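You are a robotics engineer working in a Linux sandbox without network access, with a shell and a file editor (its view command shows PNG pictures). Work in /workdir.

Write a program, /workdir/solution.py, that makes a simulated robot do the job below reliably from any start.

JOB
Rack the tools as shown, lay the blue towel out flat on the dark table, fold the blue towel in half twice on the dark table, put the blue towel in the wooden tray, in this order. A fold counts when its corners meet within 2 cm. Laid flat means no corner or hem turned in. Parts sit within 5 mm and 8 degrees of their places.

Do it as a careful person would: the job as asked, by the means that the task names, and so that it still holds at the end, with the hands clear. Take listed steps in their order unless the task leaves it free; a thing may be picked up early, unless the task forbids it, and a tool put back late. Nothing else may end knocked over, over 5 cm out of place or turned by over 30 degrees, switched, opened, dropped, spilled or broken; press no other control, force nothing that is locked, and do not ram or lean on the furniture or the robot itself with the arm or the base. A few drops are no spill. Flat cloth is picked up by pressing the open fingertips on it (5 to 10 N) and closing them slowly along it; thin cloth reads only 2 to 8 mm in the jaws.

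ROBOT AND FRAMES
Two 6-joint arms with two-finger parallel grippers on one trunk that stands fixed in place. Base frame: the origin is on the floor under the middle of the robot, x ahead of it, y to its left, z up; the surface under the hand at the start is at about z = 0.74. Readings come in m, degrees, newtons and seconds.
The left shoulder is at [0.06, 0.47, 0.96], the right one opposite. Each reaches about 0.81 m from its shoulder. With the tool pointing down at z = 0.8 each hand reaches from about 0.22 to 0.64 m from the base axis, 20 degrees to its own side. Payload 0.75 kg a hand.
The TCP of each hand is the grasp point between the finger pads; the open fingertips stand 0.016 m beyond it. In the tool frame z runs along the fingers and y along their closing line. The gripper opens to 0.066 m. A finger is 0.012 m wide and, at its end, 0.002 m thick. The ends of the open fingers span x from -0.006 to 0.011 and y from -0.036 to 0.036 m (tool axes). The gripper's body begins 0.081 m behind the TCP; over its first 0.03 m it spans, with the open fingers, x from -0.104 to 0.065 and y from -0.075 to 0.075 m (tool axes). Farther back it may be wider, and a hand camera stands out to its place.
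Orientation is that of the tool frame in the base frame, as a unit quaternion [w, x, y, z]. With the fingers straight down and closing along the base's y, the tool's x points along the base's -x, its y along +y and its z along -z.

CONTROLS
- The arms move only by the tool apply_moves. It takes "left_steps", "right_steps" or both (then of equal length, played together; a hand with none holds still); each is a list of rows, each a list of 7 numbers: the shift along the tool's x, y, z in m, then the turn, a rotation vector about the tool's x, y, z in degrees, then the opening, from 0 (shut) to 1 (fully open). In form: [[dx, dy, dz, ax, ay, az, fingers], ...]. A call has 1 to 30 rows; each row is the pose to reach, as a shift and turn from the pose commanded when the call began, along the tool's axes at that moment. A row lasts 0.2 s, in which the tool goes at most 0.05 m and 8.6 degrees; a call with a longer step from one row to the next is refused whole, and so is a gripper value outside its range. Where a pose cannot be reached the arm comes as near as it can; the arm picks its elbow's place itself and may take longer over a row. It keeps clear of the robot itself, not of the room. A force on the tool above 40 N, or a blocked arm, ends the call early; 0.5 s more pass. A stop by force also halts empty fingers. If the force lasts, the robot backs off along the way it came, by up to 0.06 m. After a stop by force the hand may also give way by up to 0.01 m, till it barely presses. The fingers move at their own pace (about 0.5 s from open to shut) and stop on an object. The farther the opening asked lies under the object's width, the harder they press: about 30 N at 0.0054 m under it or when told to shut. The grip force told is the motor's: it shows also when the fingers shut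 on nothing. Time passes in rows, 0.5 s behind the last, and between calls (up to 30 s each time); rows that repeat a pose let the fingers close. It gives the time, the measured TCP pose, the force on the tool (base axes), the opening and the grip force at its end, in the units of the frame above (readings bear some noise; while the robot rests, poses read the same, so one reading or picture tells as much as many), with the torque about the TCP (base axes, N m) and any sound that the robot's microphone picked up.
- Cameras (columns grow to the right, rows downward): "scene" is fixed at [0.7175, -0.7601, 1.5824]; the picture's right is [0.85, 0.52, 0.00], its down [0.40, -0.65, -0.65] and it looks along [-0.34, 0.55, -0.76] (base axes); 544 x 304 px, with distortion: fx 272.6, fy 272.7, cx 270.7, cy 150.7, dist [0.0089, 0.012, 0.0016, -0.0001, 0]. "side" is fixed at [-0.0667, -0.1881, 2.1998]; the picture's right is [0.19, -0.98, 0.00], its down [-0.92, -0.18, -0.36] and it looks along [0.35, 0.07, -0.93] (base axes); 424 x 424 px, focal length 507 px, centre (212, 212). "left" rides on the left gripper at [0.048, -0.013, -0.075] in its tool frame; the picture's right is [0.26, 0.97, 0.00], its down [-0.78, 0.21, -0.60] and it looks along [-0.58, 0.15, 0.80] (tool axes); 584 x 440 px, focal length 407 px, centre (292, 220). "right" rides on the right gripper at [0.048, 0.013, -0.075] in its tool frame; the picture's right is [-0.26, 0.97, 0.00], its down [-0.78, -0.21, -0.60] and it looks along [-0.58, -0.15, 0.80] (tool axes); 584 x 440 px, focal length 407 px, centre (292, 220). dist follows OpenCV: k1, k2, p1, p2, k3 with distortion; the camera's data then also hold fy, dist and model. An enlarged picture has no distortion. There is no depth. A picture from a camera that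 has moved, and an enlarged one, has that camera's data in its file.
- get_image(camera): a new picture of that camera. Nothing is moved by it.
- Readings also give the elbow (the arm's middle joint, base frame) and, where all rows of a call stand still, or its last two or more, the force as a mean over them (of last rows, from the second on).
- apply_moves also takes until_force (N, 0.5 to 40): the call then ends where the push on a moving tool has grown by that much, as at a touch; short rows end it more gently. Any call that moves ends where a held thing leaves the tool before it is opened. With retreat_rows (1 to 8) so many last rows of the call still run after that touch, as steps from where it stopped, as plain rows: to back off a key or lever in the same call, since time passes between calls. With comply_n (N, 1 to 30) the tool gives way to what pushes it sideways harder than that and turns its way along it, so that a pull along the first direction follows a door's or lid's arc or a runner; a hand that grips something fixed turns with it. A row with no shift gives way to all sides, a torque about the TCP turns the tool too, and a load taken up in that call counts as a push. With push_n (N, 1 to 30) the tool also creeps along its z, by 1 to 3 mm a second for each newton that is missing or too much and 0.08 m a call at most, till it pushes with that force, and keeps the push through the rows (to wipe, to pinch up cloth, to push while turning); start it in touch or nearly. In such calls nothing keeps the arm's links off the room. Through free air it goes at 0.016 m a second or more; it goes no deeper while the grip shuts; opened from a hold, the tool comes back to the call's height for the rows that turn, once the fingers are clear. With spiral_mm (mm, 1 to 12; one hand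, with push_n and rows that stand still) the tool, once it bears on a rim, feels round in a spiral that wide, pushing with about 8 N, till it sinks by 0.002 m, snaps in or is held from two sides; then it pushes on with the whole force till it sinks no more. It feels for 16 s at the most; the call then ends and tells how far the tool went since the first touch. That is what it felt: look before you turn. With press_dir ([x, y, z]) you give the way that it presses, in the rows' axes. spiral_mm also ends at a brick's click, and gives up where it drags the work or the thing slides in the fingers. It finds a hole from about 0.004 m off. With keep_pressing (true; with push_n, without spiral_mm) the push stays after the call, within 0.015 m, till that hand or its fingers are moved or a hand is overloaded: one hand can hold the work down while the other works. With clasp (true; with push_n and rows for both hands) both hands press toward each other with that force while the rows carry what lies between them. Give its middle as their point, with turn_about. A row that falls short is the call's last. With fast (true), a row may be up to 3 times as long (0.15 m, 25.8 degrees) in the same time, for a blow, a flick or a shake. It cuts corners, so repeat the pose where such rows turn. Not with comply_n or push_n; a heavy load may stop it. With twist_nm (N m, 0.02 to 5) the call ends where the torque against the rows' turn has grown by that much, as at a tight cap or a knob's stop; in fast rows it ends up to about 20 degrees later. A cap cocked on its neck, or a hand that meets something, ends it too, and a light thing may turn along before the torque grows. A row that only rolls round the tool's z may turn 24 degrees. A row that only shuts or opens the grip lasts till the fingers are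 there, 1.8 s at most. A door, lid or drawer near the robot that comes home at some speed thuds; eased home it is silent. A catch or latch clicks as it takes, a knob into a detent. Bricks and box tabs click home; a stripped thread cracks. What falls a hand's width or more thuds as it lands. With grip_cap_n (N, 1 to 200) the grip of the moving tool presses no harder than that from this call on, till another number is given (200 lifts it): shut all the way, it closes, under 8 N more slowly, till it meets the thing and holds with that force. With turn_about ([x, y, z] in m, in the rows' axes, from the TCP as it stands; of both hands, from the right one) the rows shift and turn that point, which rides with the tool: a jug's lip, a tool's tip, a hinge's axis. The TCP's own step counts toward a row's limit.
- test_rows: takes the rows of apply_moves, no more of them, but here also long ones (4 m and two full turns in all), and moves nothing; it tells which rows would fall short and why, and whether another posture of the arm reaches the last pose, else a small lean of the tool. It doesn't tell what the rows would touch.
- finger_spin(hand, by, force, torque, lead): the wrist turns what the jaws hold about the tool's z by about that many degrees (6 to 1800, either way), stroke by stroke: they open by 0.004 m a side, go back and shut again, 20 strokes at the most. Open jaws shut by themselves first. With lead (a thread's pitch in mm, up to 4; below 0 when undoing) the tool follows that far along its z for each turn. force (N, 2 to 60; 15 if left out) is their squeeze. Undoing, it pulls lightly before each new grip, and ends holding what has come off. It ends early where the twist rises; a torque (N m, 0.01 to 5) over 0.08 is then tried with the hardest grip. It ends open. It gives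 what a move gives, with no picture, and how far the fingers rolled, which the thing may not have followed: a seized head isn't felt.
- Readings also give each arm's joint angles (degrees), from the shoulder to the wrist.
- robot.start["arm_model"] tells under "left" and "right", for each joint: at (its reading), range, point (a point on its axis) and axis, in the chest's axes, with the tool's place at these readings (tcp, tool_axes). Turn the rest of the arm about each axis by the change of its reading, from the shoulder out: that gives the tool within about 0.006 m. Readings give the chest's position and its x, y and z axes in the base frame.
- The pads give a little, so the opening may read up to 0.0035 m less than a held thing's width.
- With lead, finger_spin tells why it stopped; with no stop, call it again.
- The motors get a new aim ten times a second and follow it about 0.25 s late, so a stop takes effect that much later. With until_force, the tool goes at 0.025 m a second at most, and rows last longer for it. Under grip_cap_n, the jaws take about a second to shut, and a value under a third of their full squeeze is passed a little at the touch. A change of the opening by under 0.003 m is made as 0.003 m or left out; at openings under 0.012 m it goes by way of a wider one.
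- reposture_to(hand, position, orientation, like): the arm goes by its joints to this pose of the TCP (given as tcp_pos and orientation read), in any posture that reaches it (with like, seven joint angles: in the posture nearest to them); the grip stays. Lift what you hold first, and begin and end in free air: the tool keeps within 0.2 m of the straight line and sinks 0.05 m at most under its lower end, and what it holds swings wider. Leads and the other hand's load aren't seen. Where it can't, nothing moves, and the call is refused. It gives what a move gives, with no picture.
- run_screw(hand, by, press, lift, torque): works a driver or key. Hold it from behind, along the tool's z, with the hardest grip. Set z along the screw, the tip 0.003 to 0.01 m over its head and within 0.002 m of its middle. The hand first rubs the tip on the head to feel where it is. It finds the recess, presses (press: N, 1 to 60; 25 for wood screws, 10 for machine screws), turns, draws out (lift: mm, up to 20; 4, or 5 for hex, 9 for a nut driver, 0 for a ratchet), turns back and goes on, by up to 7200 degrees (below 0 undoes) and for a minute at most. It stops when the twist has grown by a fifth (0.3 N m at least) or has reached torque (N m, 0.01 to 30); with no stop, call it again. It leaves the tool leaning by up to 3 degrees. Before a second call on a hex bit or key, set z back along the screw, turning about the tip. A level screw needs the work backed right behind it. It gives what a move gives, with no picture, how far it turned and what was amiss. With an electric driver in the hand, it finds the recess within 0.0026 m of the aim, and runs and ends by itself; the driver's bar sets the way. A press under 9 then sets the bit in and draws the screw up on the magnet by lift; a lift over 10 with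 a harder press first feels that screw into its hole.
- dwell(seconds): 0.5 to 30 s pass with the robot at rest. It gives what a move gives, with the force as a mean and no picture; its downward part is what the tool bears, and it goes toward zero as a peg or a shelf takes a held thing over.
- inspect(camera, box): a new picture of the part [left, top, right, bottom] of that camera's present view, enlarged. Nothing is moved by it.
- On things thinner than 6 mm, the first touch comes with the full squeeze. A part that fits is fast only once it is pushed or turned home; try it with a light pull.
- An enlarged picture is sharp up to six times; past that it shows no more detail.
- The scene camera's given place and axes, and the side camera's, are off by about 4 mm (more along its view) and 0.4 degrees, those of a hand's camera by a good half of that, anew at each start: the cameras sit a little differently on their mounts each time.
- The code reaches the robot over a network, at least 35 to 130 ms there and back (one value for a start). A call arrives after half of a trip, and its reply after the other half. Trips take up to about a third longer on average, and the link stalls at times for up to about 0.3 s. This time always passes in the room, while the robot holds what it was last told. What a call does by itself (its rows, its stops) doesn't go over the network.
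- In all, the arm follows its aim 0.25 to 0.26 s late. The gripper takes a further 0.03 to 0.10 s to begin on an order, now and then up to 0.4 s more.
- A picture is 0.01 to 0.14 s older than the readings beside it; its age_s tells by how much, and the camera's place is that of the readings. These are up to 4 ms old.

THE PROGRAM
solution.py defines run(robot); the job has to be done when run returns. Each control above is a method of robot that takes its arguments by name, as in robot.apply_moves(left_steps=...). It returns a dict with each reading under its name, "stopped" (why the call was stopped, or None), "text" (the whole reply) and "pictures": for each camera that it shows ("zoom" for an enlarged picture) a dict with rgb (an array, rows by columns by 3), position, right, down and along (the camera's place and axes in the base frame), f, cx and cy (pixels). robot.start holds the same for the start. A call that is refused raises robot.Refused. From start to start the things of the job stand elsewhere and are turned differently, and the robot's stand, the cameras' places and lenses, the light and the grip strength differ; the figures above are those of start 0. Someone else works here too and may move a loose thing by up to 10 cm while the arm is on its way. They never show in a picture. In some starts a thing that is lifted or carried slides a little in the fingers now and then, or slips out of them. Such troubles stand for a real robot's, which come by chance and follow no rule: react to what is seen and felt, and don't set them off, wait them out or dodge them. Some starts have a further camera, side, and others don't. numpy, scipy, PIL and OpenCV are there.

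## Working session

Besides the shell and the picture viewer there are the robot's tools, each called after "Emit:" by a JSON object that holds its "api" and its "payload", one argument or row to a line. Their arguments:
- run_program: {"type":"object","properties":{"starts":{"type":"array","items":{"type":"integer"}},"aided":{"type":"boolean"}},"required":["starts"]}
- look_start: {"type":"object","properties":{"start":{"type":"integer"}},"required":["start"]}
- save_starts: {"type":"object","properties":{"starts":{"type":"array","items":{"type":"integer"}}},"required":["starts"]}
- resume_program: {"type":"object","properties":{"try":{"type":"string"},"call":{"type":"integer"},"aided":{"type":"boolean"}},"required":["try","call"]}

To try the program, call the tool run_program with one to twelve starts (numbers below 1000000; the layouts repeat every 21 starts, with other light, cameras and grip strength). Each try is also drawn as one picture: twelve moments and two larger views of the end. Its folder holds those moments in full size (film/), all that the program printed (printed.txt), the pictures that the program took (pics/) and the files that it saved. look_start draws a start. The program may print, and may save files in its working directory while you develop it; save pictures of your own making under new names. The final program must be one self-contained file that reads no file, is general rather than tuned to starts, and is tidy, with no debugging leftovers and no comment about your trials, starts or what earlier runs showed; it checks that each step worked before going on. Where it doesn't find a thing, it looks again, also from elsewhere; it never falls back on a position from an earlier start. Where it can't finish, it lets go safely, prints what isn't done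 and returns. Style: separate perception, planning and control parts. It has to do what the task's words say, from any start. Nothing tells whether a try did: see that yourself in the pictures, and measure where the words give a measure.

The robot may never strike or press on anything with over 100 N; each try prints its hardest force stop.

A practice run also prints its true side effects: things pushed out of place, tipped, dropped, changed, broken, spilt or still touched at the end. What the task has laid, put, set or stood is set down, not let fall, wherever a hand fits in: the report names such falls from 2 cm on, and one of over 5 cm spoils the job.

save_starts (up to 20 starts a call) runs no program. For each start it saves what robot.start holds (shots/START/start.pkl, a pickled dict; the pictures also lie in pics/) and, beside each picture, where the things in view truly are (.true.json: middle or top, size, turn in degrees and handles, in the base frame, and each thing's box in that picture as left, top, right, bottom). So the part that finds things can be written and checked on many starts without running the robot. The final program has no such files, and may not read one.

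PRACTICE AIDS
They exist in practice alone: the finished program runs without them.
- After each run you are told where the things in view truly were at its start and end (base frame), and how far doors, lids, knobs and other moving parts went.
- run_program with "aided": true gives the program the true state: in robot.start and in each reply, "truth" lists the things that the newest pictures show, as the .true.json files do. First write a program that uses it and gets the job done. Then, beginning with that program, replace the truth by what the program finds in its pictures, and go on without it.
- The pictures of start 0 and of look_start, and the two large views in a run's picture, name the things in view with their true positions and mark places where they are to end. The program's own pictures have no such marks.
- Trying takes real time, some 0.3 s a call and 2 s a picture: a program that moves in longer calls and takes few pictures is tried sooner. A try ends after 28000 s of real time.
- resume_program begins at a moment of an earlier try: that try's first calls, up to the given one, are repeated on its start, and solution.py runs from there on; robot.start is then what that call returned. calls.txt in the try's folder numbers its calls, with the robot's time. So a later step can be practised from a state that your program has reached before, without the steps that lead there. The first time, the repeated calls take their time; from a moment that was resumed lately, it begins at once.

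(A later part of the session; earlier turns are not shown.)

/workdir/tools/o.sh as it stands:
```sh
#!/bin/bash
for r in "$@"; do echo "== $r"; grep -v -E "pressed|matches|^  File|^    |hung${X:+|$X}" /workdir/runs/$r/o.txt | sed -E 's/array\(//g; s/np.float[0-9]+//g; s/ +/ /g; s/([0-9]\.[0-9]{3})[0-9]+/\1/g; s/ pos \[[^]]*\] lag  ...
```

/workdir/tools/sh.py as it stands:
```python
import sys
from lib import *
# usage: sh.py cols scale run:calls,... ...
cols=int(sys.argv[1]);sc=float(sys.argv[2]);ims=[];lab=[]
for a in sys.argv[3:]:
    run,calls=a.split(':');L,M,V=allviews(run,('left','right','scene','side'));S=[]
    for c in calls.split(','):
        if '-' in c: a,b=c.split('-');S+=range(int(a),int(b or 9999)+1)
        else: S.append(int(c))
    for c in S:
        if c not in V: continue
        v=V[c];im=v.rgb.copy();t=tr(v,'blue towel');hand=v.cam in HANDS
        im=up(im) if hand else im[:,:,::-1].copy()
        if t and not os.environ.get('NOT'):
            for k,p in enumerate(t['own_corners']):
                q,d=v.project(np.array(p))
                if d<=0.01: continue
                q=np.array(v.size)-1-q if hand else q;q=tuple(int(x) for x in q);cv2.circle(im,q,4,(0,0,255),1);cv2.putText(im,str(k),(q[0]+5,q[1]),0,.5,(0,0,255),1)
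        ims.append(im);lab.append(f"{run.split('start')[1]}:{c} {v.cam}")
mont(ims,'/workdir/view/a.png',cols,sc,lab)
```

Emit:
{"api": "run_program", "payload": {
  "starts": [5,14,26,35,25,47,56,68,77,4,89,98],
  "aided": true
}}

```text
start 5: the program ran to its end; ended at 381 s after 201 calls; force stops 0; side effects: bar towel is still touched; picture: runs/042_start5/film.png
truly, at the start (base frame, m): tool stand middle [0.597, 0.318, 0.766], turned -91.0 degrees; small shaker middle [0.485, 0.576, 0.789], turned 4.0 degrees; copper jigger middle [0.478, 0.213, 0.776], turned 84.0 degrees; walnut muddler middle [0.361, 0.4, 0.816], turned -65.0 degrees; short bar spoon middle [0.304, 0.413, 0.757], turned -87.0 degrees; strainer top middle [0.469, 0.411, 0.764], turned 60.0 degrees; shaker cap middle [0.407, 0.491, 0.751], turned 174.0 degrees; blue towel middle [0.644, -0.284, 0.76], its own corners [[0.679, -0.314, 0.741], [0.74, -0.245, 0.741], [0.662, -0.233, 0.786], [0.547, -0.405, 0.742]], 23% lying open; dark table top [0.63, 0.0, 0.74], turned -90.0 degrees; wooden tray top [0.386, -0.382, 0.746], turned -87.0 degrees; spoon rest middle [0.304, 0.418, 0.748], turned -87.0 degrees
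truly, at the end (base frame, m): tool stand middle [0.597, 0.318, 0.766], turned -91.0 degrees; small shaker middle [0.485, 0.576, 0.789], turned 4.0 degrees; copper jigger middle [0.478, 0.213, 0.776], turned 84.0 degrees; walnut muddler middle [0.361, 0.4, 0.816], turned -65.0 degrees; short bar spoon middle [0.304, 0.413, 0.757], turned -87.0 degrees; strainer top middle [0.469, 0.411, 0.764], turned 60.0 degrees; shaker cap middle [0.407, 0.491, 0.751], turned 174.0 degrees; blue towel middle [0.509, -0.029, 0.929], its own corners [[0.541, 0.103, 0.999], [0.491, 0.129, 0.792], [0.49, -0.165, 0.806], [0.535, -0.092, 0.952]], 24% lying open; dark table top [0.63, 0.0, 0.74], turned -90.0 degrees; wooden tray top [0.386, -0.382, 0.746], turned -87.0 degrees; wooden tray middle [0.386, -0.382, 0.755], turned -87.0 degrees
variant 3
wall 1268 cpu 9

start 14: the program ran to its end; ended at 382 s after 201 calls; force stops 0; side effects: bar towel is still touched; picture: runs/042_start14/film.png
truly, at the start (base frame, m): tool stand middle [0.61, 0.401, 0.766], turned 94.0 degrees; small shaker middle [0.394, 0.551, 0.789], turned 128.0 degrees; copper jigger middle [0.36, 0.415, 0.776], turned -30.0 degrees; walnut muddler middle [0.629, 0.554, 0.816], turned -174.0 degrees; short bar spoon middle [0.285, 0.378, 0.757], turned -90.0 degrees; strainer top middle [0.457, 0.412, 0.764], turned -64.0 degrees; shaker cap middle [0.456, 0.268, 0.751], turned 134.0 degrees; blue towel middle [0.626, -0.235, 0.76], its own corners [[0.631, -0.317, 0.744], [0.729, -0.297, 0.741], [0.647, -0.231, 0.798], [0.505, -0.257, 0.741]], 23% lying open; dark table top [0.63, 0.1, 0.74], turned -90.0 degrees; wooden tray top [0.372, -0.237, 0.746], turned -88.0 degrees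; wooden tray middle [0.372, -0.237, 0.755], turned -88.0 degrees; spoon rest middle [0.285, 0.382, 0.748], turned -90.0 degrees
truly, at the end (base frame, m): tool stand middle [0.61, 0.401, 0.766], turned 94.0 degrees; small shaker middle [0.394, 0.551, 0.789], turned 128.0 degrees; copper jigger middle [0.36, 0.415, 0.776], turned -30.0 degrees; walnut muddler middle [0.629, 0.554, 0.816], turned -174.0 degrees; short bar spoon middle [0.285, 0.378, 0.757], turned -90.0 degrees; strainer top middle [0.457, 0.412, 0.764], turned -64.0 degrees; shaker cap middle [0.504, 0.522, 0.751], turned 136.0 degrees; blue towel middle [0.442, 0.094, 0.746], its own corners [[0.565, 0.192, 0.741], [0.35, 0.262, 0.742], [0.594, 0.047, 0.742], [0.406, -0.048, 0.742]], 52% lying open; dark table top [0.63, 0.1, 0.74], turned -90.0 degrees; wooden tray top [0.372, -0.237, 0.746], turned -88.0 degrees; spoon rest middle [0.285, 0.382, 0.748], turned -90.0 degrees; wooden tray middle [0.372, -0.237, 0.755], turned -88.0 degrees
variant 1
wall 1288 cpu 8

start 26: the program ran to its end; ended at 381 s after 193 calls; force stops 0; side effects: bar towel is still touched; picture: runs/042_start26/film.png
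truly, at the start (base frame, m): tool stand middle [0.597, 0.318, 0.766], turned -91.0 degrees; small shaker middle [0.485, 0.576, 0.789], turned 4.0 degrees; copper jigger middle [0.478, 0.213, 0.776], turned 84.0 degrees; walnut muddler middle [0.361, 0.4, 0.816], turned -65.0 degrees; short bar spoon middle [0.304, 0.413, 0.757], turned -87.0 degrees; strainer top middle [0.469, 0.411, 0.764], turned 60.0 degrees; shaker cap middle [0.407, 0.491, 0.751], turned 174.0 degrees; blue towel middle [0.644, -0.284, 0.76], its own corners [[0.679, -0.314, 0.741], [0.74, -0.245, 0.741], [0.662, -0.233, 0.786], [0.547, -0.405, 0.742]], 23% lying open; dark table top [0.63, 0.0, 0.74], turned -90.0 degrees; wooden tray top [0.386, -0.382, 0.746], turned -87.0 degrees; wooden tray middle [0.386, -0.382, 0.755], turned -87.0 degrees; spoon rest middle [0.304, 0.418, 0.748], turned -87.0 degrees
truly, at the end (base frame, m): tool stand middle [0.597, 0.318, 0.766], turned -91.0 degrees; small shaker middle [0.485, 0.576, 0.789], turned 4.0 degrees; copper jigger middle [0.478, 0.213, 0.776], turned 84.0 degrees; walnut muddler middle [0.361, 0.4, 0.816], turned -65.0 degrees; short bar spoon middle [0.304, 0.413, 0.757], turned -87.0 degrees; strainer top middle [0.469, 0.411, 0.764], turned 60.0 degrees; shaker cap middle [0.407, 0.491, 0.751], turned 174.0 degrees; blue towel middle [0.209, 0.204, 1.012], its own corners [[0.207, 0.17, 0.97], [0.23, 0.195, 1.162], [0.203, 0.197, 0.897], [0.253, 0.215, 0.812]], 14% lying open; dark table top [0.63, 0.0, 0.74], turned -90.0 degrees; wooden tray top [0.386, -0.382, 0.746], turned -87.0 degrees; spoon rest middle [0.304, 0.418, 0.748], turned -87.0 degrees
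variant 5
wall 1215 cpu 9

start 35: the program ran to its end; ended at 382 s after 204 calls; force stops 0; side effects: bar towel is still touched; picture: runs/042_start35/film.png
truly, at the start (base frame, m): tool stand middle [0.61, 0.401, 0.766], turned 94.0 degrees; small shaker middle [0.394, 0.551, 0.789], turned 128.0 degrees; copper jigger middle [0.361, 0.415, 0.776], turned -30.0 degrees; walnut muddler middle [0.629, 0.554, 0.816], turned -174.0 degrees; short bar spoon middle [0.285, 0.377, 0.757], turned -90.0 degrees; strainer top middle [0.457, 0.412, 0.764], turned -64.0 degrees; shaker cap middle [0.456, 0.268, 0.751], turned 134.0 degrees; blue towel middle [0.626, -0.236, 0.76], its own corners [[0.63, -0.317, 0.744], [0.729, -0.297, 0.741], [0.647, -0.232, 0.798], [0.505, -0.258, 0.741]], 23% lying open; dark table top [0.63, 0.1, 0.74], turned -90.0 degrees; wooden tray top [0.372, -0.237, 0.746], turned -88.0 degrees; wooden tray middle [0.372, -0.237, 0.755], turned -88.0 degrees; spoon rest middle [0.285, 0.382, 0.748], turned -90.0 degrees
truly, at the end (base frame, m): tool stand middle [0.61, 0.401, 0.766], turned 94.0 degrees; small shaker middle [0.394, 0.551, 0.789], turned 128.0 degrees; copper jigger middle [0.361, 0.415, 0.776], turned -30.0 degrees; walnut muddler middle [0.629, 0.554, 0.816], turned -174.0 degrees; short bar spoon middle [0.285, 0.377, 0.757], turned -90.0 degrees; strainer top middle [0.457, 0.412, 0.764], turned -64.0 degrees; shaker cap middle [0.518, 0.521, 0.751], turned 135.0 degrees; blue towel middle [0.503, -0.058, 0.952], its own corners [[0.349, 0.02, 1.007], [0.423, 0.009, 0.831], [0.616, -0.14, 1.006], [0.541, -0.14, 0.837]], 29% lying open; dark table top [0.63, 0.1, 0.74], turned -90.0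 degrees; wooden tray top [0.372, -0.237, 0.746], turned -88.0 degrees; wooden tray middle [0.372, -0.237, 0.755], turned -88.0 degrees
variant 9
wall 1127 cpu 8

start 25: the program ran to its end; ended at 381 s after 196 calls; force stops 1, the hardest at 40 N; side effects: bar towel is still touched; picture: runs/042_start25/film.png
truly, at the start (base frame, m): tool stand middle [0.583, 0.441, 0.766], turned 70.0 degrees; small shaker middle [0.453, 0.499, 0.789], turned -90.0 degrees; copper jigger middle [0.37, 0.49, 0.776], turned -103.0 degrees; walnut muddler middle [0.312, 0.558, 0.816], turned -27.0 degrees; short bar spoon middle [0.292, 0.31, 0.757], turned -90.0 degrees; strainer top middle [0.447, 0.381, 0.764], turned 92.0 degrees; shaker cap middle [0.551, 0.163, 0.751], turned 43.0 degrees; blue towel middle [0.629, -0.228, 0.762], its own corners [[0.642, -0.298, 0.748], [0.732, -0.254, 0.741], [0.711, -0.175, 0.741], [0.541, -0.28, 0.741]], 20% lying open; dark table top [0.63, 0.05, 0.74], turned -90.0 degrees; wooden tray top [0.367, -0.27, 0.746], turned -90.0 degrees; spoon rest middle [0.292, 0.315, 0.748], turned -90.0 degrees; wooden tray middle [0.367, -0.27, 0.755], turned -90.0 degrees
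truly, at the end (base frame, m): tool stand middle [0.583, 0.441, 0.766], turned 70.0 degrees; small shaker middle [0.453, 0.499, 0.789], turned -90.0 degrees; copper jigger middle [0.37, 0.49, 0.776], turned -103.0 degrees; walnut muddler middle [0.312, 0.558, 0.816], turned -27.0 degrees; short bar spoon middle [0.291, 0.313, 0.757], turned -91.0 degrees; strainer top middle [0.447, 0.381, 0.764], turned 92.0 degrees; shaker cap middle [0.53, 0.124, 0.758], turned -84.0 degrees; blue towel middle [0.283, 0.03, 0.82], its own corners [[0.244, 0.151, 0.671], [0.311, 0.196, 0.866], [0.353, -0.064, 0.775], [0.294, -0.123, 0.786]], 28% lying open; dark table top [0.63, 0.05, 0.74], turned -90.0 degrees; wooden tray top [0.367, -0.27, 0.746], turned -90.0 degrees; spoon rest middle [0.292, 0.315, 0.748], turned -90.0 degrees; wooden tray middle [0.367, -0.27, 0.755], turned -90.0 degrees
variant 0
wall 1433 cpu 8

start 47: the program ran to its end; ended at 434 s after 247 calls; force stops 0; side effects: none; picture: runs/042_start47/film.png
truly, at the start (base frame, m): tool stand middle [0.597, 0.318, 0.766], turned -91.0 degrees; small shaker middle [0.485, 0.576, 0.789], turned 4.0 degrees; copper jigger middle [0.478, 0.213, 0.776], turned 84.0 degrees; walnut muddler middle [0.361, 0.4, 0.816], turned -65.0 degrees; short bar spoon middle [0.304, 0.413, 0.757], turned -87.0 degrees; strainer top middle [0.469, 0.411, 0.764], turned 60.0 degrees; shaker cap middle [0.407, 0.491, 0.751], turned 174.0 degrees; blue towel middle [0.644, -0.284, 0.76], its own corners [[0.679, -0.314, 0.741], [0.74, -0.245, 0.741], [0.662, -0.233, 0.786], [0.547, -0.405, 0.742]], 23% lying open; dark table top [0.63, 0.0, 0.74], turned -90.0 degrees; wooden tray top [0.386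, -0.382, 0.746], turned -87.0 degrees; wooden tray middle [0.386, -0.382, 0.755], turned -87.0 degrees; spoon rest middle [0.304, 0.418, 0.748], turned -87.0 degrees
truly, at the end (base frame, m): tool stand middle [0.597, 0.318, 0.766], turned -91.0 degrees; small shaker middle [0.485, 0.576, 0.789], turned 4.0 degrees; copper jigger middle [0.478, 0.213, 0.776], turned 84.0 degrees; walnut muddler middle [0.361, 0.4, 0.816], turned -65.0 degrees; short bar spoon middle [0.304, 0.413, 0.757], turned -87.0 degrees; strainer top middle [0.469, 0.411, 0.764], turned 60.0 degrees; shaker cap middle [0.407, 0.491, 0.751], turned 174.0 degrees; blue towel middle [0.387, -0.409, 0.763], its own corners [[0.318, -0.474, 0.747], [0.397, -0.471, 0.747], [0.477, -0.438, 0.748], [0.297, -0.468, 0.751]], 29% lying open; dark table top [0.63, 0.0, 0.74], turned -90.0 degrees; wooden tray top [0.386, -0.382, 0.746], turned -87.0 degrees; wooden tray middle [0.386, -0.382, 0.755], turned -87.0 degrees; spoon rest middle [0.304, 0.418, 0.748], turned -87.0 degrees
variant 7
wall 1459 cpu 11

start 56: the program ran to its end; ended at 388 s after 211 calls; force stops 0; side effects: none; picture: runs/042_start56/film.png
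truly, at the start (base frame, m): tool stand middle [0.61, 0.401, 0.766], turned 94.0 degrees; small shaker middle [0.394, 0.551, 0.789], turned 128.0 degrees; copper jigger middle [0.361, 0.415, 0.776], turned -30.0 degrees; walnut muddler middle [0.629, 0.554, 0.816], turned -174.0 degrees; short bar spoon middle [0.285, 0.377, 0.757], turned -90.0 degrees; strainer top middle [0.457, 0.412, 0.764], turned -64.0 degrees; shaker cap middle [0.456, 0.268, 0.751], turned 134.0 degrees; blue towel middle [0.626, -0.236, 0.76], its own corners [[0.63, -0.317, 0.744], [0.729, -0.297, 0.741], [0.647, -0.232, 0.798], [0.505, -0.258, 0.741]], 23% lying open; dark table top [0.63, 0.1, 0.74], turned -90.0 degrees; wooden tray top [0.372, -0.237, 0.746], turned -88.0 degrees; spoon rest middle [0.285, 0.382, 0.748], turned -90.0 degrees; wooden tray middle [0.372, -0.237, 0.755], turned -88.0 degrees
truly, at the end (base frame, m): tool stand middle [0.61, 0.401, 0.766], turned 94.0 degrees; small shaker middle [0.394, 0.551, 0.789], turned 128.0 degrees; copper jigger middle [0.361, 0.415, 0.776], turned -30.0 degrees; walnut muddler middle [0.629, 0.554, 0.816], turned -174.0 degrees; short bar spoon middle [0.285, 0.377, 0.757], turned -90.0 degrees; strainer top middle [0.457, 0.412, 0.764], turned -64.0 degrees; shaker cap middle [0.508, 0.526, 0.751], turned 138.0 degrees; blue towel middle [0.385, -0.276, 0.763], its own corners [[0.391, -0.323, 0.771], [0.398, -0.302, 0.747], [0.375, -0.217, 0.747], [0.34, -0.335, 0.757]], 26% lying open; dark table top [0.63, 0.1, 0.74], turned -90.0 degrees; wooden tray top [0.372, -0.237, 0.746], turned -88.0 degrees; spoon rest middle [0.285, 0.382, 0.748], turned -90.0 degrees; wooden tray middle [0.372, -0.237, 0.755], turned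 -88.0 degrees
variant 8
wall 1215 cpu 8

start 68: the program ran to its end; ended at 381 s after 209 calls; force stops 0; side effects: bar towel is still touched; picture: runs/042_start68/film.png
truly, at the start (base frame, m): tool stand middle [0.597, 0.318, 0.766], turned -91.0 degrees; small shaker middle [0.485, 0.576, 0.789], turned 4.0 degrees; copper jigger middle [0.478, 0.213, 0.776], turned 84.0 degrees; walnut muddler middle [0.361, 0.4, 0.816], turned -65.0 degrees; short bar spoon middle [0.304, 0.413, 0.757], turned -87.0 degrees; strainer top middle [0.469, 0.411, 0.764], turned 60.0 degrees; shaker cap middle [0.407, 0.491, 0.751], turned 174.0 degrees; blue towel middle [0.644, -0.284, 0.76], its own corners [[0.679, -0.314, 0.741], [0.74, -0.245, 0.741], [0.662, -0.233, 0.786], [0.547, -0.405, 0.742]], 23% lying open; dark table top [0.63, 0.0, 0.74], turned -90.0 degrees; wooden tray top [0.386, -0.382, 0.746], turned -87.0 degrees; wooden tray middle [0.386, -0.382, 0.755], turned -87.0 degrees
truly, at the end (base frame, m): tool stand middle [0.597, 0.318, 0.766], turned -91.0 degrees; small shaker middle [0.485, 0.576, 0.789], turned 4.0 degrees; copper jigger middle [0.478, 0.213, 0.776], turned 84.0 degrees; walnut muddler middle [0.361, 0.4, 0.816], turned -65.0 degrees; short bar spoon middle [0.304, 0.413, 0.757], turned -87.0 degrees; strainer top middle [0.469, 0.411, 0.764], turned 60.0 degrees; shaker cap middle [0.407, 0.491, 0.751], turned 174.0 degrees; blue towel middle [0.446, -0.019, 0.747], its own corners [[0.488, 0.136, 0.741], [0.344, 0.097, 0.741], [0.487, -0.202, 0.752], [0.451, -0.014, 0.743]], 38% lying open; dark table top [0.63, 0.0, 0.74], turned -90.0 degrees; wooden tray top [0.386, -0.382, 0.746], turned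 -87.0 degrees; wooden tray middle [0.386, -0.382, 0.755], turned -87.0 degrees; spoon rest middle [0.304, 0.418, 0.748], turned -87.0 degrees
variant 4
wall 1294 cpu 10

start 77: the program ran to its end; ended at 410 s after 216 calls; force stops 0; side effects: none; picture: runs/042_start77/film.png
truly, at the start (base frame, m): tool stand middle [0.61, 0.401, 0.766], turned 94.0 degrees; small shaker middle [0.394, 0.551, 0.789], turned 128.0 degrees; copper jigger middle [0.361, 0.415, 0.776], turned -30.0 degrees; walnut muddler middle [0.629, 0.554, 0.816], turned -174.0 degrees; short bar spoon middle [0.285, 0.377, 0.757], turned -90.0 degrees; strainer top middle [0.457, 0.412, 0.764], turned -64.0 degrees; shaker cap middle [0.456, 0.268, 0.751], turned 134.0 degrees; blue towel middle [0.626, -0.236, 0.76], its own corners [[0.63, -0.317, 0.744], [0.729, -0.297, 0.741], [0.647, -0.232, 0.798], [0.505, -0.258, 0.741]], 23% lying open; dark table top [0.63, 0.1, 0.74], turned -90.0 degrees; wooden tray top [0.372, -0.237, 0.746], turned -88.0 degrees; wooden tray middle [0.372, -0.237, 0.755], turned -88.0 degrees; spoon rest middle [0.285, 0.382, 0.748], turned -90.0 degrees
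truly, at the end (base frame, m): tool stand middle [0.61, 0.401, 0.766], turned 94.0 degrees; small shaker middle [0.394, 0.551, 0.789], turned 128.0 degrees; copper jigger middle [0.361, 0.415, 0.776], turned -30.0 degrees; walnut muddler middle [0.629, 0.554, 0.816], turned -174.0 degrees; short bar spoon middle [0.285, 0.377, 0.757], turned -90.0 degrees; strainer top middle [0.457, 0.412, 0.764], turned -64.0 degrees; shaker cap middle [0.509, 0.52, 0.751], turned 137.0 degrees; blue towel middle [0.376, -0.283, 0.765], its own corners [[0.288, -0.342, 0.747], [0.433, -0.396, 0.743], [0.385, -0.258, 0.747], [0.314, -0.342, 0.747]], 27% lying open; dark table top [0.63, 0.1, 0.74], turned -90.0 degrees; wooden tray top [0.372, -0.237, 0.746], turned -88.0 degrees; spoon rest middle [0.285, 0.382, 0.748], turned -90.0 degrees; wooden tray middle [0.372, -0.237, 0.755], turned -88.0 degrees
variant 2
wall 1486 cpu 9

start 4: the program ran to its end; ended at 382 s after 187 calls; force stops 0; side effects: none; picture: runs/042_start4/film.png
truly, at the start (base frame, m): tool stand middle [0.583, 0.441, 0.766], turned 70.0 degrees; small shaker middle [0.453, 0.499, 0.789], turned -90.0 degrees; copper jigger middle [0.37, 0.49, 0.776], turned -103.0 degrees; walnut muddler middle [0.312, 0.558, 0.816], turned -27.0 degrees; short bar spoon middle [0.292, 0.31, 0.757], turned -90.0 degrees; strainer top middle [0.447, 0.381, 0.764], turned 92.0 degrees; shaker cap middle [0.551, 0.163, 0.751], turned 43.0 degrees; blue towel middle [0.629, -0.228, 0.762], its own corners [[0.642, -0.298, 0.748], [0.732, -0.254, 0.741], [0.711, -0.175, 0.741], [0.541, -0.28, 0.741]], 20% lying open; dark table top [0.63, 0.05, 0.74], turned -90.0 degrees; wooden tray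 top [0.367, -0.27, 0.746], turned -90.0 degrees; spoon rest middle [0.292, 0.315, 0.748], turned -90.0 degrees; wooden tray middle [0.367, -0.27, 0.755], turned -90.0 degrees
truly, at the end (base frame, m): tool stand middle [0.583, 0.441, 0.766], turned 70.0 degrees; small shaker middle [0.453, 0.499, 0.789], turned -90.0 degrees; copper jigger middle [0.37, 0.49, 0.776], turned -103.0 degrees; walnut muddler middle [0.312, 0.558, 0.816], turned -27.0 degrees; short bar spoon middle [0.292, 0.31, 0.757], turned -90.0 degrees; strainer top middle [0.447, 0.381, 0.764], turned 92.0 degrees; shaker cap middle [0.551, 0.163, 0.751], turned 43.0 degrees; blue towel middle [0.612, -0.122, 0.754], its own corners [[0.494, -0.068, 0.743], [0.496, -0.013, 0.741], [0.611, -0.088, 0.741], [0.627, -0.207, 0.779]], 27% lying open; dark table top [0.63, 0.05, 0.74], turned -90.0 degrees; wooden tray top [0.367, -0.27, 0.746], turned -90.0 degrees; wooden tray middle [0.367, -0.27, 0.755], turned -90.0 degrees; spoon rest middle [0.292, 0.315, 0.748], turned -90.0 degrees
variant 6
wall 1296 cpu 6

start 89: the program ran to its end; ended at 380 s after 186 calls; force stops 0; side effects: bar towel is still touched; picture: runs/042_start89/film.png
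truly, at the start (base frame, m): tool stand middle [0.597, 0.318, 0.766], turned -91.0 degrees; small shaker middle [0.485, 0.576, 0.789], turned 4.0 degrees; copper jigger middle [0.478, 0.213, 0.776], turned 84.0 degrees; walnut muddler middle [0.361, 0.4, 0.816], turned -65.0 degrees; short bar spoon middle [0.304, 0.413, 0.757], turned -87.0 degrees; strainer top middle [0.469, 0.411, 0.764], turned 60.0 degrees; shaker cap middle [0.407, 0.491, 0.751], turned 174.0 degrees; blue towel middle [0.644, -0.284, 0.76], its own corners [[0.679, -0.314, 0.741], [0.74, -0.245, 0.741], [0.662, -0.233, 0.786], [0.547, -0.405, 0.742]], 23% lying open; dark table top [0.63, 0.0, 0.74], turned -90.0 degrees; wooden tray top [0.386, -0.382, 0.746], turned -87.0 degrees; spoon rest middle [0.304, 0.418, 0.748], turned -87.0 degrees; wooden tray middle [0.386, -0.382, 0.755], turned -87.0 degrees
truly, at the end (base frame, m): tool stand middle [0.597, 0.318, 0.766], turned -91.0 degrees; small shaker middle [0.485, 0.576, 0.789], turned 4.0 degrees; copper jigger middle [0.478, 0.213, 0.776], turned 84.0 degrees; walnut muddler middle [0.361, 0.4, 0.816], turned -65.0 degrees; short bar spoon middle [0.304, 0.413, 0.757], turned -87.0 degrees; strainer top middle [0.469, 0.411, 0.764], turned 60.0 degrees; shaker cap middle [0.407, 0.491, 0.751], turned 174.0 degrees; blue towel middle [0.625, -0.182, 0.762], its own corners [[0.631, -0.081, 0.754], [0.632, -0.218, 0.741], [0.599, -0.183, 0.754], [0.598, -0.193, 0.745]], 18% lying open; dark table top [0.63, 0.0, 0.74], turned -90.0 degrees; wooden tray top [0.386, -0.382, 0.746], turned -87.0 degrees; wooden tray middle [0.386, -0.382, 0.755], turned -87.0 degrees; spoon rest middle [0.304, 0.418, 0.748], turned -87.0 degrees
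variant 11
wall 1305 cpu 18

start 98: the program ran to its end; ended at 400 s after 241 calls; force stops 0; side effects: bar towel is still touched; picture: runs/042_start98/film.png
truly, at the start (base frame, m): tool stand middle [0.61, 0.401, 0.766], turned 94.0 degrees; small shaker middle [0.394, 0.551, 0.789], turned 128.0 degrees; copper jigger middle [0.361, 0.415, 0.776], turned -30.0 degrees; walnut muddler middle [0.629, 0.554, 0.816], turned -174.0 degrees; short bar spoon middle [0.285, 0.377, 0.757], turned -90.0 degrees; strainer top middle [0.457, 0.412, 0.764], turned -64.0 degrees; shaker cap middle [0.456, 0.268, 0.751], turned 134.0 degrees; blue towel middle [0.626, -0.236, 0.76], its own corners [[0.63, -0.317, 0.744], [0.729, -0.297, 0.741], [0.647, -0.232, 0.798], [0.505, -0.258, 0.741]], 23% lying open; dark table top [0.63, 0.1, 0.74], turned -90.0 degrees; wooden tray top [0.372, -0.237, 0.746], turned -88.0 degrees; wooden tray middle [0.372, -0.237, 0.755], turned -88.0 degrees; spoon rest middle [0.285, 0.382, 0.748], turned -90.0 degrees
truly, at the end (base frame, m): tool stand middle [0.61, 0.401, 0.766], turned 94.0 degrees; small shaker middle [0.394, 0.551, 0.789], turned 128.0 degrees; copper jigger middle [0.361, 0.415, 0.776], turned -30.0 degrees; walnut muddler middle [0.629, 0.554, 0.816], turned -174.0 degrees; short bar spoon middle [0.285, 0.377, 0.757], turned -90.0 degrees; strainer top middle [0.457, 0.412, 0.764], turned -64.0 degrees; shaker cap middle [0.506, 0.526, 0.751], turned 137.0 degrees; blue towel middle [0.342, 0.081, 0.796], its own corners [[0.272, 0.16, 0.741], [0.244, 0.126, 0.741], [0.262, 0.011, 0.742], [0.265, 0.024, 0.749]], 27% lying open; dark table top [0.63, 0.1, 0.74], turned -90.0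 degrees; wooden tray top [0.372, -0.237, 0.746], turned -88.0 degrees; spoon rest middle [0.285, 0.382, 0.748], turned -90.0 degrees; wooden tray middle [0.372, -0.237, 0.755], turned -88.0 degrees
variant 10
 hand in hands}, speed)
    ~~~~~~~~~~^^^^^^^^^^^^^^^^^^^^^^^^^^^^^^^^^^^^^^^^^^^^^^^^^^^^^^^^^^^^^^^^^^^^^^^^^^^^^^^^^^^^^^^^
  File "solution.py", line 2213, in carry
    raise Slip
<run_path>.Slip

wall 1258 cpu 19
```

```bash
cd /workdir; X="hems|wing|tip |down|tray \[" W=190 tools/o.sh 042_start5 042_start14 042_start26 042_start35 042_start47 042_start56
```

```text
== 042_start5
[0 0s] variant 3
[0 0s] {'lift': .015}
[4 8s] MAP area .254 misfit .074 [.273 .139] [2.9 .5 3.2 2.5] [679 -314] [740 -245] [662 -233 786] [547 -405] open .23
~ R 3.0/14 ~ L 4.4/10 [58 112s] MAP area .521 misfit .158 [.310 .254] [.8 1.7 3.2 3.1] [343 124 757] [332 161 743] [464 -25] [319 -182] open .49
~ R 2.9/33 ~ L 2.2/26 [104 202s] MAP area .451 misfit .107 [.362 .215] [.2 2.4 2.1 3.3] [499 147 756] [342 44] [551 -154] [372 -23 753] open .43
~ R 4.6/13 ~ L 2.3/33 ~ R .0/22 ~ R .0/21 ~ R 1.9/33 [176 336s] laid [569 150] [343 102] [318 -159] [521 -182] open .83 [[369. 86.] [371. -146.]]
[190 364s] MAP area .999 misfit .033 [.375 .274] [1.8 .3 .5 2.1] [567 153] [295 152] [298 -182] [523 -182] open .92
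~ L 2.3/14 R 2.2/15 [201 381s] time cap
== 042_start14
[0 0s] variant 1
[0 0s] {'lift': .03 'F': 4.0}
[12 26s] MAP area .244 misfit .053 [.224 .153] [3.3 1.4 2.0 2.3 1.9] [631 -317 744] [729 -297] [647 -231 798] [505 -257] open .23
~ R 1.7/14 [21 42s] ! {'stopped': 'stopped in row 5 R hand: the held thing L the tool; the commanded pose is now the measured one'}
[21 42s] LOST
[30 55s] MAP area .265 misfit .052 [.218 .162] [1.5 1.7 2.8 2.2] [632 -318] [729 -296] [680 -317 783] [517 -255] open .24
~ R 8.4/12 ~ L 2.3/26 ~ R 1.7/16 [77 150s] ! {'stopped': 'stopped in row 4 R hand: the held thing L the tool; the commanded pose is now the measured one'}
[77 150s] LOST
[91 172s] MAP area .529 misfit .068 [.341 .216] [.4 .8 2.7 .9 3.3] [547 163] [362 259] [530 -48] [329 -67 746] open .51
~ R 4.9/14 ~ L 3.8/14 [143 282s] MAP area .382 misfit .108 [.340 .183] [.3 .3 1.0 1.3 2.3 3.8] [509 183] [374 270] [464 66 751] [344 -29] open .37
~ R 4.6/18 ~ L 2.6/16 ~ R 2.0/16 [200 380s] laid [574 190] [390 234] [598 37 743] [416 -41] open .49 [[403. 208.] [389. -24.]]
[201 382s] time cap
== 042_start26
[0 0s] variant 5
[0 0s] {}
[4 7s] MAP area .253 misfit .074 [.273 .139] [2.4 .5 3.2 2.4] [679 -314] [740 -245] [662 -233 786] [547 -405] open .23
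~ R 4.0/16 ~ L 3.2/13 [55 106s] MAP area .519 misfit .104 [.366 .213] [1.1 .6 2.3 1.7] [344 132 751] [342 176 744] [362 -10 743] [296 -202] open .49
~ R 4.0/15 [70 136s] no pinch plan
[83 157s] MAP area .515 misfit .086 [.345 .221] [1.3 .8 1.8 1.1 2.3] [433 -12 747] [387 2 745] [552 -93] [644 -241] open .49
~ R 3.2/15 ~ L 2.9/15 [135 271s] MAP area .293 misfit .074 [.327 .138] [3.2 1.8 2.3 3.3 3.6] [454 33 744] [485 -175 754] [440 129] [501 147 747] open .28
~ R 11.5/12 ~ L 2.9/14 [183 361s] MAP area .416 misfit .053 [.361 .141 ] [2.9 1.8 3.9 3.0] [479 -32 746] [474 -201 765] [603 98] [503 152 743] open .39
~ R 1.4/14 [193 381s] time cap
== 042_start35
[0 0s] variant 9
[0 0s] {'lift': .015}
[12 26s] MAP area .241 misfit .053 [.224 .153 ] [3.3 1.4 2.1 2.2 1.6] [630 -317 744] [729 -297] [647 -232 798] [505 -258] open .23
~ R 2.8/20 ~ L 3.9/13 ~ R 2.2/19 [71 145s] laid [332 299 745] [519 202] [500 -68 745] [294 -68 752] open .79 [[515. 197.] [492. -31.]]
[82 163s] MAP area .953 misfit .024 [.379 .266] [.7 1.0 .3 1.8 1.9] [338 293 746] [571 242] [554 -92] [306 -69 753] open .87
~ L .0/10 R 2.5/18 ~ L .0/6 ~ L 2.2/14 [115 215s] laid [383 233 759] [553 245 759] [600 -91] [375 -29 743] open .74 [[405. 211.] [384. -18.]]
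[128 241s] MAP area .872 misfit .043 [.354 .275] [1.4 .3 3.1 2.2] [363 259 755] [555 213 747] [560 -133] [322 -82 743] open .83
~ R 11.8/15 ~ L 11.2/13 [178 334s] MAP area .478 misfit .093 [.370 .224 ] [3.4 1.1 3.5 1.2 2.7 2.0 3.2] [550 269 746] [435 158] [528 -101 745] [342 13 747] open .46
~ R 2.5/18 ~ L 2.2/16 [204 382s] time cap
== 042_start47
[0 0s] variant 7
[0 0s] {'lift': .03 'F': 4.0}
[4 7s] MAP area .253 misfit .075 [.273 .140] [.6 2.9] [679 -314] [740 -245] [662 -233 786] [547 -405] open .23
~ R 2.9/30 ~ L 2.5/15 [51 101s] MAP area .405 misfit .120 [.355 .196] [3.0 1.6 1.6 3.5] [399 74] [300 150] [378 18 759] [315 -195] open .37
~ R 9.4/14 ~ L 4.0/10 ~ R 2.2/16 [107 201s] laid [360 171] [498 104 754] [494 -119 743] [260 -176 743] open .7 [[482. 84.] [477. -144.]]
[119 225s] MAP area .883 misfit .079 [.373 .282] [.3 1.2 .3 .7] [344 176] [505 158] [547 -208 748] [277 -185 744] open .83
~ L 2.2/17 R 2.2/19 [138 255s] laid [346 102 747] [563 141 744] [563 -162 744] [345 -170 745] open .78 [[369. 84.] [370. -146.]]
[155 284s] MAP area 1.043 misfit .015 [.378 .280] [.3 .8 .4 .6] [292 154 746] [562 149 744] [558 -219 746] [292 -210 745] open .97
[155 284s] FLAT
[157 288s] stripe L -.001 .003
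[158 288s] stripe R -.002 .003
~ L 2.5/30 R 2.5/30 [165 297s] gathered [312 159 745] [544 151 744] [541 -224 745] [310 -210 745] open .88 D01 232 D23 231 D03 369 D12 375 max 446
[186 334s] MAP area .550 misfit .012 [.386 .149 ] [.7 1.0 .3 .3] [262 200 747] [262 199] [332 -170] [329 -161 748] open .52
[186 334s] FOLD1 [.38 .03] 1.0 D01 6 D23 12 D03 367 D12 376 max 377
~ L 3.2/30 [197 349s] first [281 196 747] [280 195] [351 -158] [347 -149 748] open .48
~ R 13.3/14 [202 356s] gathered [263 178 746] [263 177] [331 -145] [326 -133 747] open .45 D01 5 D23 14 D03 317 D12 329 max 330
[221 394s] MAP area .340 misfit .040 [.231 .188] [.9 2.1 .3 1.8 1.1 2.6] [269 -116 745] [242 -7] [240 -16] [295 -133] open .32
[221 394s] FOLD2 D01 112 D23 129 D03 31 D12 9 max 137
~ R 2.2/30 [247 434s] MAP area .303 misfit .074 [.196 .191] [1.1 .9 .3] [318 -474 747] [397 -471 747] [477 -438 748] [297 -468 751] open .29
[247 434s] TRAY D01 79 D23 183 D03 22 D12 87 max 183
== 042_start56
[0 0s] variant 8
[0 0s] {}
[12 26s] MAP area .244 misfit .054 [.224 .153] [3.2 1.1 2.1 2.2 2.1] [630 -317 744] [729 -297] [647 -232 798] [505 -258] open .23
~ R 2.5/30 ~ R 2.2/28 ~ L 2.5/14 ~ R .0/26 ~ R .3/2 ~ R 2.5/14 [105 217s] laid [371 -35 750] [569 -120 758] [628 244] [401 218] open .81 [[409. 206.] [386. -20.]]
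[119 245s] MAP area 1.044 misfit .019 [.389 .276] [1.0 .4 .3 1.5] [319 -83 743] [580 -107 759] [617 258] [346 276] open .98
[119 245s] FLAT
[121 249s] stripe L -.003 .003
[122 249s] stripe R .003 .003
~ L 2.8/14 R 2.8/14 [130 259s] gathered [338 -90 743] [563 -106 758] [600 264] [370 278] open .88 D01 226 D23 230 D03 369 D12 372 max 440
[148 288s] MAP area .548 misfit .013 [.380 .151] [.4 .3 .4 1.2 2.2] [309 -110 746] [308 -111] [276 263] [277 257 743] open .51
[148 288s] FOLD1 [.37 .08] 5.0 D01 5 D23 6 D03 368 D12 375 max 375
~ L 3.4/20 [159 304s] first [328 -102 745] [327 -104] [301 257] [303 251 743] open .48
~ R 12.6/12 [164 311s] gathered [300 -79 746] [302 -85] [282 242] [285 237 743] open .45 D01 8 D23 6 D03 316 D12 328 max 328
[185 350s] MAP area .316 misfit .044 [.226 .18 ] [1.5 1.5 .5 1.9 2.9] [293 -72] [247 24] [243 26] [279 -47] open .3
[185 350s] FOLD2 D01 106 D23 81 D03 29 D12 5 max 110
~ R 3.9/9 [211 388s] MAP area .279 misfit .066 [.206 .183] [.9 .9 1.9 2.4 5.8] [391 -323 771] [398 -302 747] [375 -217 747] [340 -335 757] open .26
[211 388s] TRAY D01 33 D23 123 D03 54 D12 88 max 123
```

```bash
cd /workdir; X="hems" W=230 tools/o.sh 042_start77 042_start98 | grep -A40 FLAT; grep -A40 FOLD1 runs/042_start56/o.txt | cut -c1-200; cd tools; rm -f ../view/a.png; python sh.py 3 0.8 042_start56:148-186
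```

```text
[128 271s] FLAT
[130 275s] stripe L -.002 .003
[131 275s] stripe R -.003 .003
~ L 2.7/14 R 2.5/14 [138 283s] gathered [337 -87] [567 -97 753] [599 271] [370 282 750] open .88 D01 231 D23 229 D03 371 D12 370 max 444
[147 297s] down [307 -111 745] [311 -112] [278 262 743] [276 257 752] open .48 [[390. 250.] [421. -83.]]
[156 311s] MAP area .554 misfit .007 [.384 .147] [.6 .4 .4 .9] [307 -111 745] [311 -112] [278 261 743] [276 256 752] open .52
[156 311s] FOLD1 [.37 .08] 5.0 D01 6 D23 10 D03 368 D12 374 max 374
~ L 4.2/14 [166 328s] first [323 -103 744] [327 -104] [299 253 743] [298 248 753] open .47
~ R 4.8/15 [171 335s] gathered [288 -72 743] [299 -83] [289 242] [286 234 752] open .45 D01 16 D23 13 D03 306 D12 325 max 325
[180 350s] down [310 -94] [250 2 748] [245 17 744] [299 -71 749] open .29 [[442. 53.] [442. -53.]]
[190 372s] MAP area .333 misfit .050 [.231 .184] [1.4 .8 .7 1.3 1.5 32.1] [309 -94] [250 2 748] [244 16 744] [299 -71 749] open .31
[190 372s] FOLD2 D01 113 D23 103 D03 26 D12 16 max 128
~ R 1.2/13 [202 394s] tray [315 -413 802] [487 -427] [378 -274 747] [311 -372 811] open .17
[204 396s] tray [313 -424] [488 -429] [395 -273 747] [319 -365 744] open .18
[206 398s] tray [294 -395] [459 -460 746] [392 -269 747] [310 -369 753] open .24
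[208 400s] tray [287 -348 747] [432 -400 743] [383 -259 748] [313 -347 747] open .26
[216 410s] MAP area .303 misfit .089 [.216 .193] [1.2 .9 1.0 .7 2.7] [288 -342 747] [433 -396 743] [385 -258 747] [314 -342 747] open .27
[216 410s] TRAY D01 155 D23 110 D03 26 D12 146 max 155
== 042_start98
[27 25s] variant 10
[27 25s] {'lift': .03 'F': 4.0}
[39 61s] MAP area .242 misfit .053 [.223 .154] [3.2 1.3 2.1 2.5 2.0] [630 -317 744] [729 -297] [647 -232 798] [505 -258] open .23
~ R 12.9/14 [56 101s] tip [.403 .110] [.441 -.897] [.952 -.304] .329 .337 [413 5] [410 113] [597 -68] [653 -131 774] open .38
~ L 3.0/15 [74 135s] down [534 208] [390 272 743] [549 -7] [368 -57 772] open .49 [[367. 239.] [341. -40.]]
[79 148s] wing [[.548 -.006] [-.950 .310] [-.514 .857] .874] [.485 -.057] [532 209] [389 273 745] [549 -6] [367 -78] open .51
~ R 2.3/30 [97 178s] laid [344 303] [550 216 745] [497 -49] [288 -67 745] open .84 [[515. 195.] [490. -28.]]
[108 196s] MAP area .994 misfit .056 [.385 .278] [.6 .4 .3 1.7 2.8] [394 343] [593 264 745] [552 -94] [293 -14 745] open .93
~ L .0/24 R 2.3/18 ~ L .0/15 ~ L 2.3/14 [144 249s] laid [365 227] [598 259 745] [578 -110] [373 -37 745] open .79 [[407. 211.] [387. -22.]]
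[155 270s] MAP area .937 misfit .016 [.386 .253] [1.2 .5 .3 1.4 3.9] [347 274] [587 255 745] [571 -114] [324 -87 746] open .87
~ L 2.7/33 R 2.3/33 [174 300s] laid [327 300] [543 221 745] [522 -41] [289 -69 747] open .84 [[508. 201.] [492. -29.]]
[185 318s] MAP area 1.046 misfit .032 [.382 .287] [.4 .4 .7 .4] [351 310] [591 263 746] [565 -103 745] [293 -54 748] open .97
[185 318s] FLAT
[187 322s] stripe L None .004
[188 322s] stripe R -.004 .004
~ L 2.3/33 R 2.7/9 [195 330s] gathered [370 309] [591 263 746] [545 -100] [313 -59 749] open .87 D01 226 D23 236 D03 372 D12 366 max 445
[204 344s] down [293 272] [261 251] [314 -113 753] [309 -98 753] open .51 [[392. 251.] [424. -83.]]
[216 363s] MAP area .569 misfit .022 [.391 .157] [1.3 .3 1.6 .6] [293 272] [261 251] [314 -113 753] [309 -98 753] open .53
[216 363s] FOLD1 [.37 .08] 5.0 D01 38 D23 16 D03 371 D12 368 max 386
~ L .0/18 ~ L 1.5/33 [234 390s] first [332 269] [293 254] [345 -109 745] [338 -93 750] open .51
~ R 2.3/29 [239 397s] gathered [312 255] [276 235] [318 -91 743] [316 -77 749] open .48 D01 41 D23 15 D03 332 D12 329 max 346
[241 400s] ! {'stopped': 'stopped in row 5 L hand: the held thing L the tool; the commanded pose is now the measured one'}
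[241 400s] LOST
[241 400s] Traceback most recent call last:
<run_path>.Slip

[148 288s] FOLD1 [0.37 0.08] 5.0 D01 5 D23 6 D03 368 D12 375 max 375
[156 301s] pressed [-0.0011 -0.0002  0.0004] left pos [417.3  83.2 757.4] lag [-1.8  2.9  3. ] F [-5.4  5.8  8.7] w 0.056 0.1
[157 304s] pinched left 3.4/20
[159 304s] first [ 328 -102  745] [ 327 -104  741] [301 257 741] [303 251 743] open 0.48
[162 308s] pressed [0.0002 0.0012 0.0035] right pos [296.6  74.4 761.4] lag [-0.8 -1.5  3. ] F [-2.3 -5.8  8.9] w 0.0557 0.3
[163 311s] pinched right 12.6/12
[164 311s] gathered [300 -79 746] [302 -85 741] [282 242 741] [285 237 743] open 0.45 D01 8 D23 6 D03 316 D12 328 max 328
[168 319s] hung [218 -70 818] [226  18 770] [221  19 764] [222 -45 806] open 0.09
[173 329s] down [294 -72 741] [247  24 741] [243  26 742] [279 -47 741] open 0.28 [array([441.,  54.]), array([443., -57.])]
[185 350s] MAP area 0.316 misfit 0.0441 [0.2265 0.18  ] [np.float64(1.5), np.float64(1.5), np.float64(0.5), np.float64(1.9), np.float64(2.9)] [293 -72 741] [247  24 741] [243  26 742] [279 -47 741] op
[185 350s] FOLD2 D01 106 D23 81 D03 29 D12 5 max 110
[190 359s] pressed [0.0036 0.0024 0.0035] right pos [449.1  -7.8 761.4] lag [-1.7 -1.5  3. ] F [-4.  -4.9  8.3] w 0.0557 0.7
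[192 362s] pinched right 3.9/9
[197 371s] tray [ 392 -437  849] [ 395 -331  747] [ 366 -260  747] [ 324 -369  819] open 0.17
[199 373s] tray [ 389 -441  780] [ 398 -335  751] [ 373 -264  747] [ 330 -376  752] open 0.18
[201 375s] tray [ 395 -399  779] [ 397 -333  751] [ 373 -263  747] [ 330 -381  746] open 0.21
[203 377s] tray [ 392 -328  774] [ 398 -303  747] [ 375 -224  747] [ 335 -340  759] open 0.26
[211 388s] MAP area 0.279 misfit 0.0665 [0.2066 0.1832] [np.float64(0.9), np.float64(0.9), np.float64(1.9), np.float64(2.4), np.float64(5.8)] [ 391 -323  771] [ 398 -302  747] [ 375 -217  747] [ 340 -
[211 388s] TRAY D01 33 D23 123 D03 54 D12 88 max 123
```

View /workdir/view/a.png

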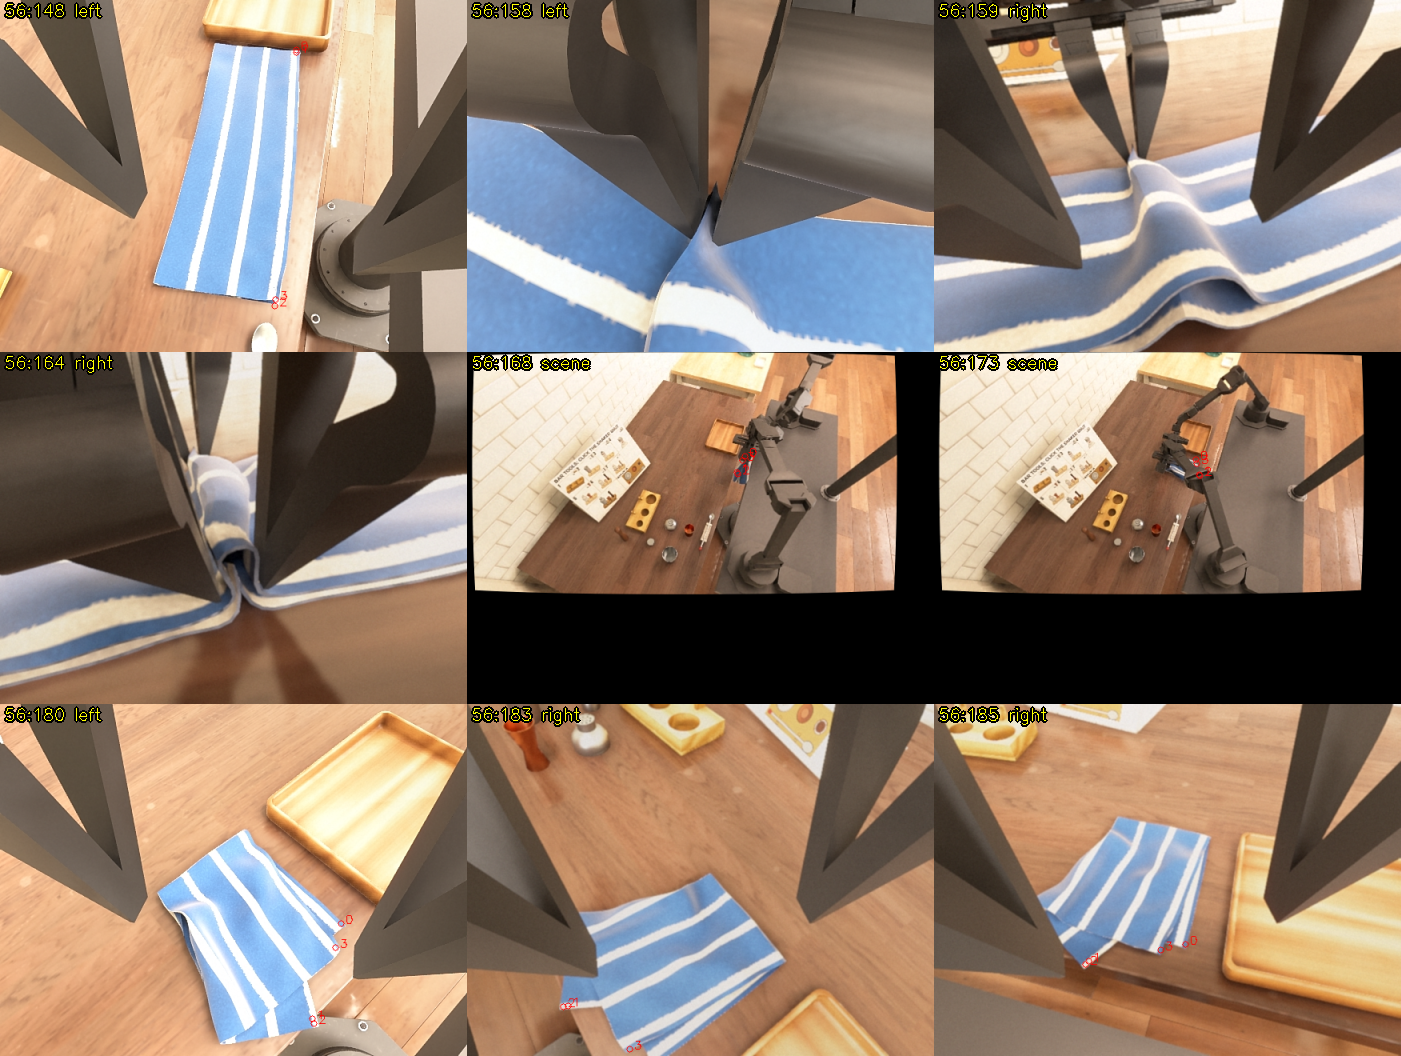

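```bash
cd /workdir; for r in runs/0[23]*; do if grep -q FOLD2 $r/o.txt 2>/dev/null; then echo $r; grep -A30 FOLD1 $r/o.txt | grep -E "pinched|gathered|FOLD2|TRAY" | sed -E 's/\[[0-9 -]+\] //g' | cut -c1-120; fi; done; cd tools; rm -f ../view/a.png; python sh.py 3 0.8 042_start77:160-172 042_start47:190-203
```

```text
runs/032_start14
[123 219s] pinched left 4.9/19 right 2.6/22
[125 219s] gathered open 0.51 D01 35 D23 38 D03 332 D12 330 max 336
[146 254s] FOLD2 D01 76 D23 75 D03 30 D12 19 max 92
[154 268s] pinched right 6.1/14
[173 295s] TRAY D01 51 D23 65 D03 20 D12 86 max 86
runs/032_start5
[227 355s] pinched left 4.2/17 right 3.4/28
[229 355s] gathered open 0.51 D01 36 D23 36 D03 329 D12 331 max 334
[248 388s] FOLD2 D01 33 D23 30 D03 12 D12 6 max 34
[256 402s] pinched right 17.3/10
[275 430s] TRAY D01 25 D23 37 D03 13 D12 3 max 37
runs/032_start56
[160 281s] pinched left 5.3/10 right 2.8/10
[162 281s] gathered open 0.46 D01 9 D23 20 D03 315 D12 340 max 340
[183 319s] FOLD2 D01 92 D23 86 D03 13 D12 11 max 92
[190 331s] pinched right 9.5/13
[209 357s] TRAY D01 140 D23 126 D03 9 D12 62 max 145
```

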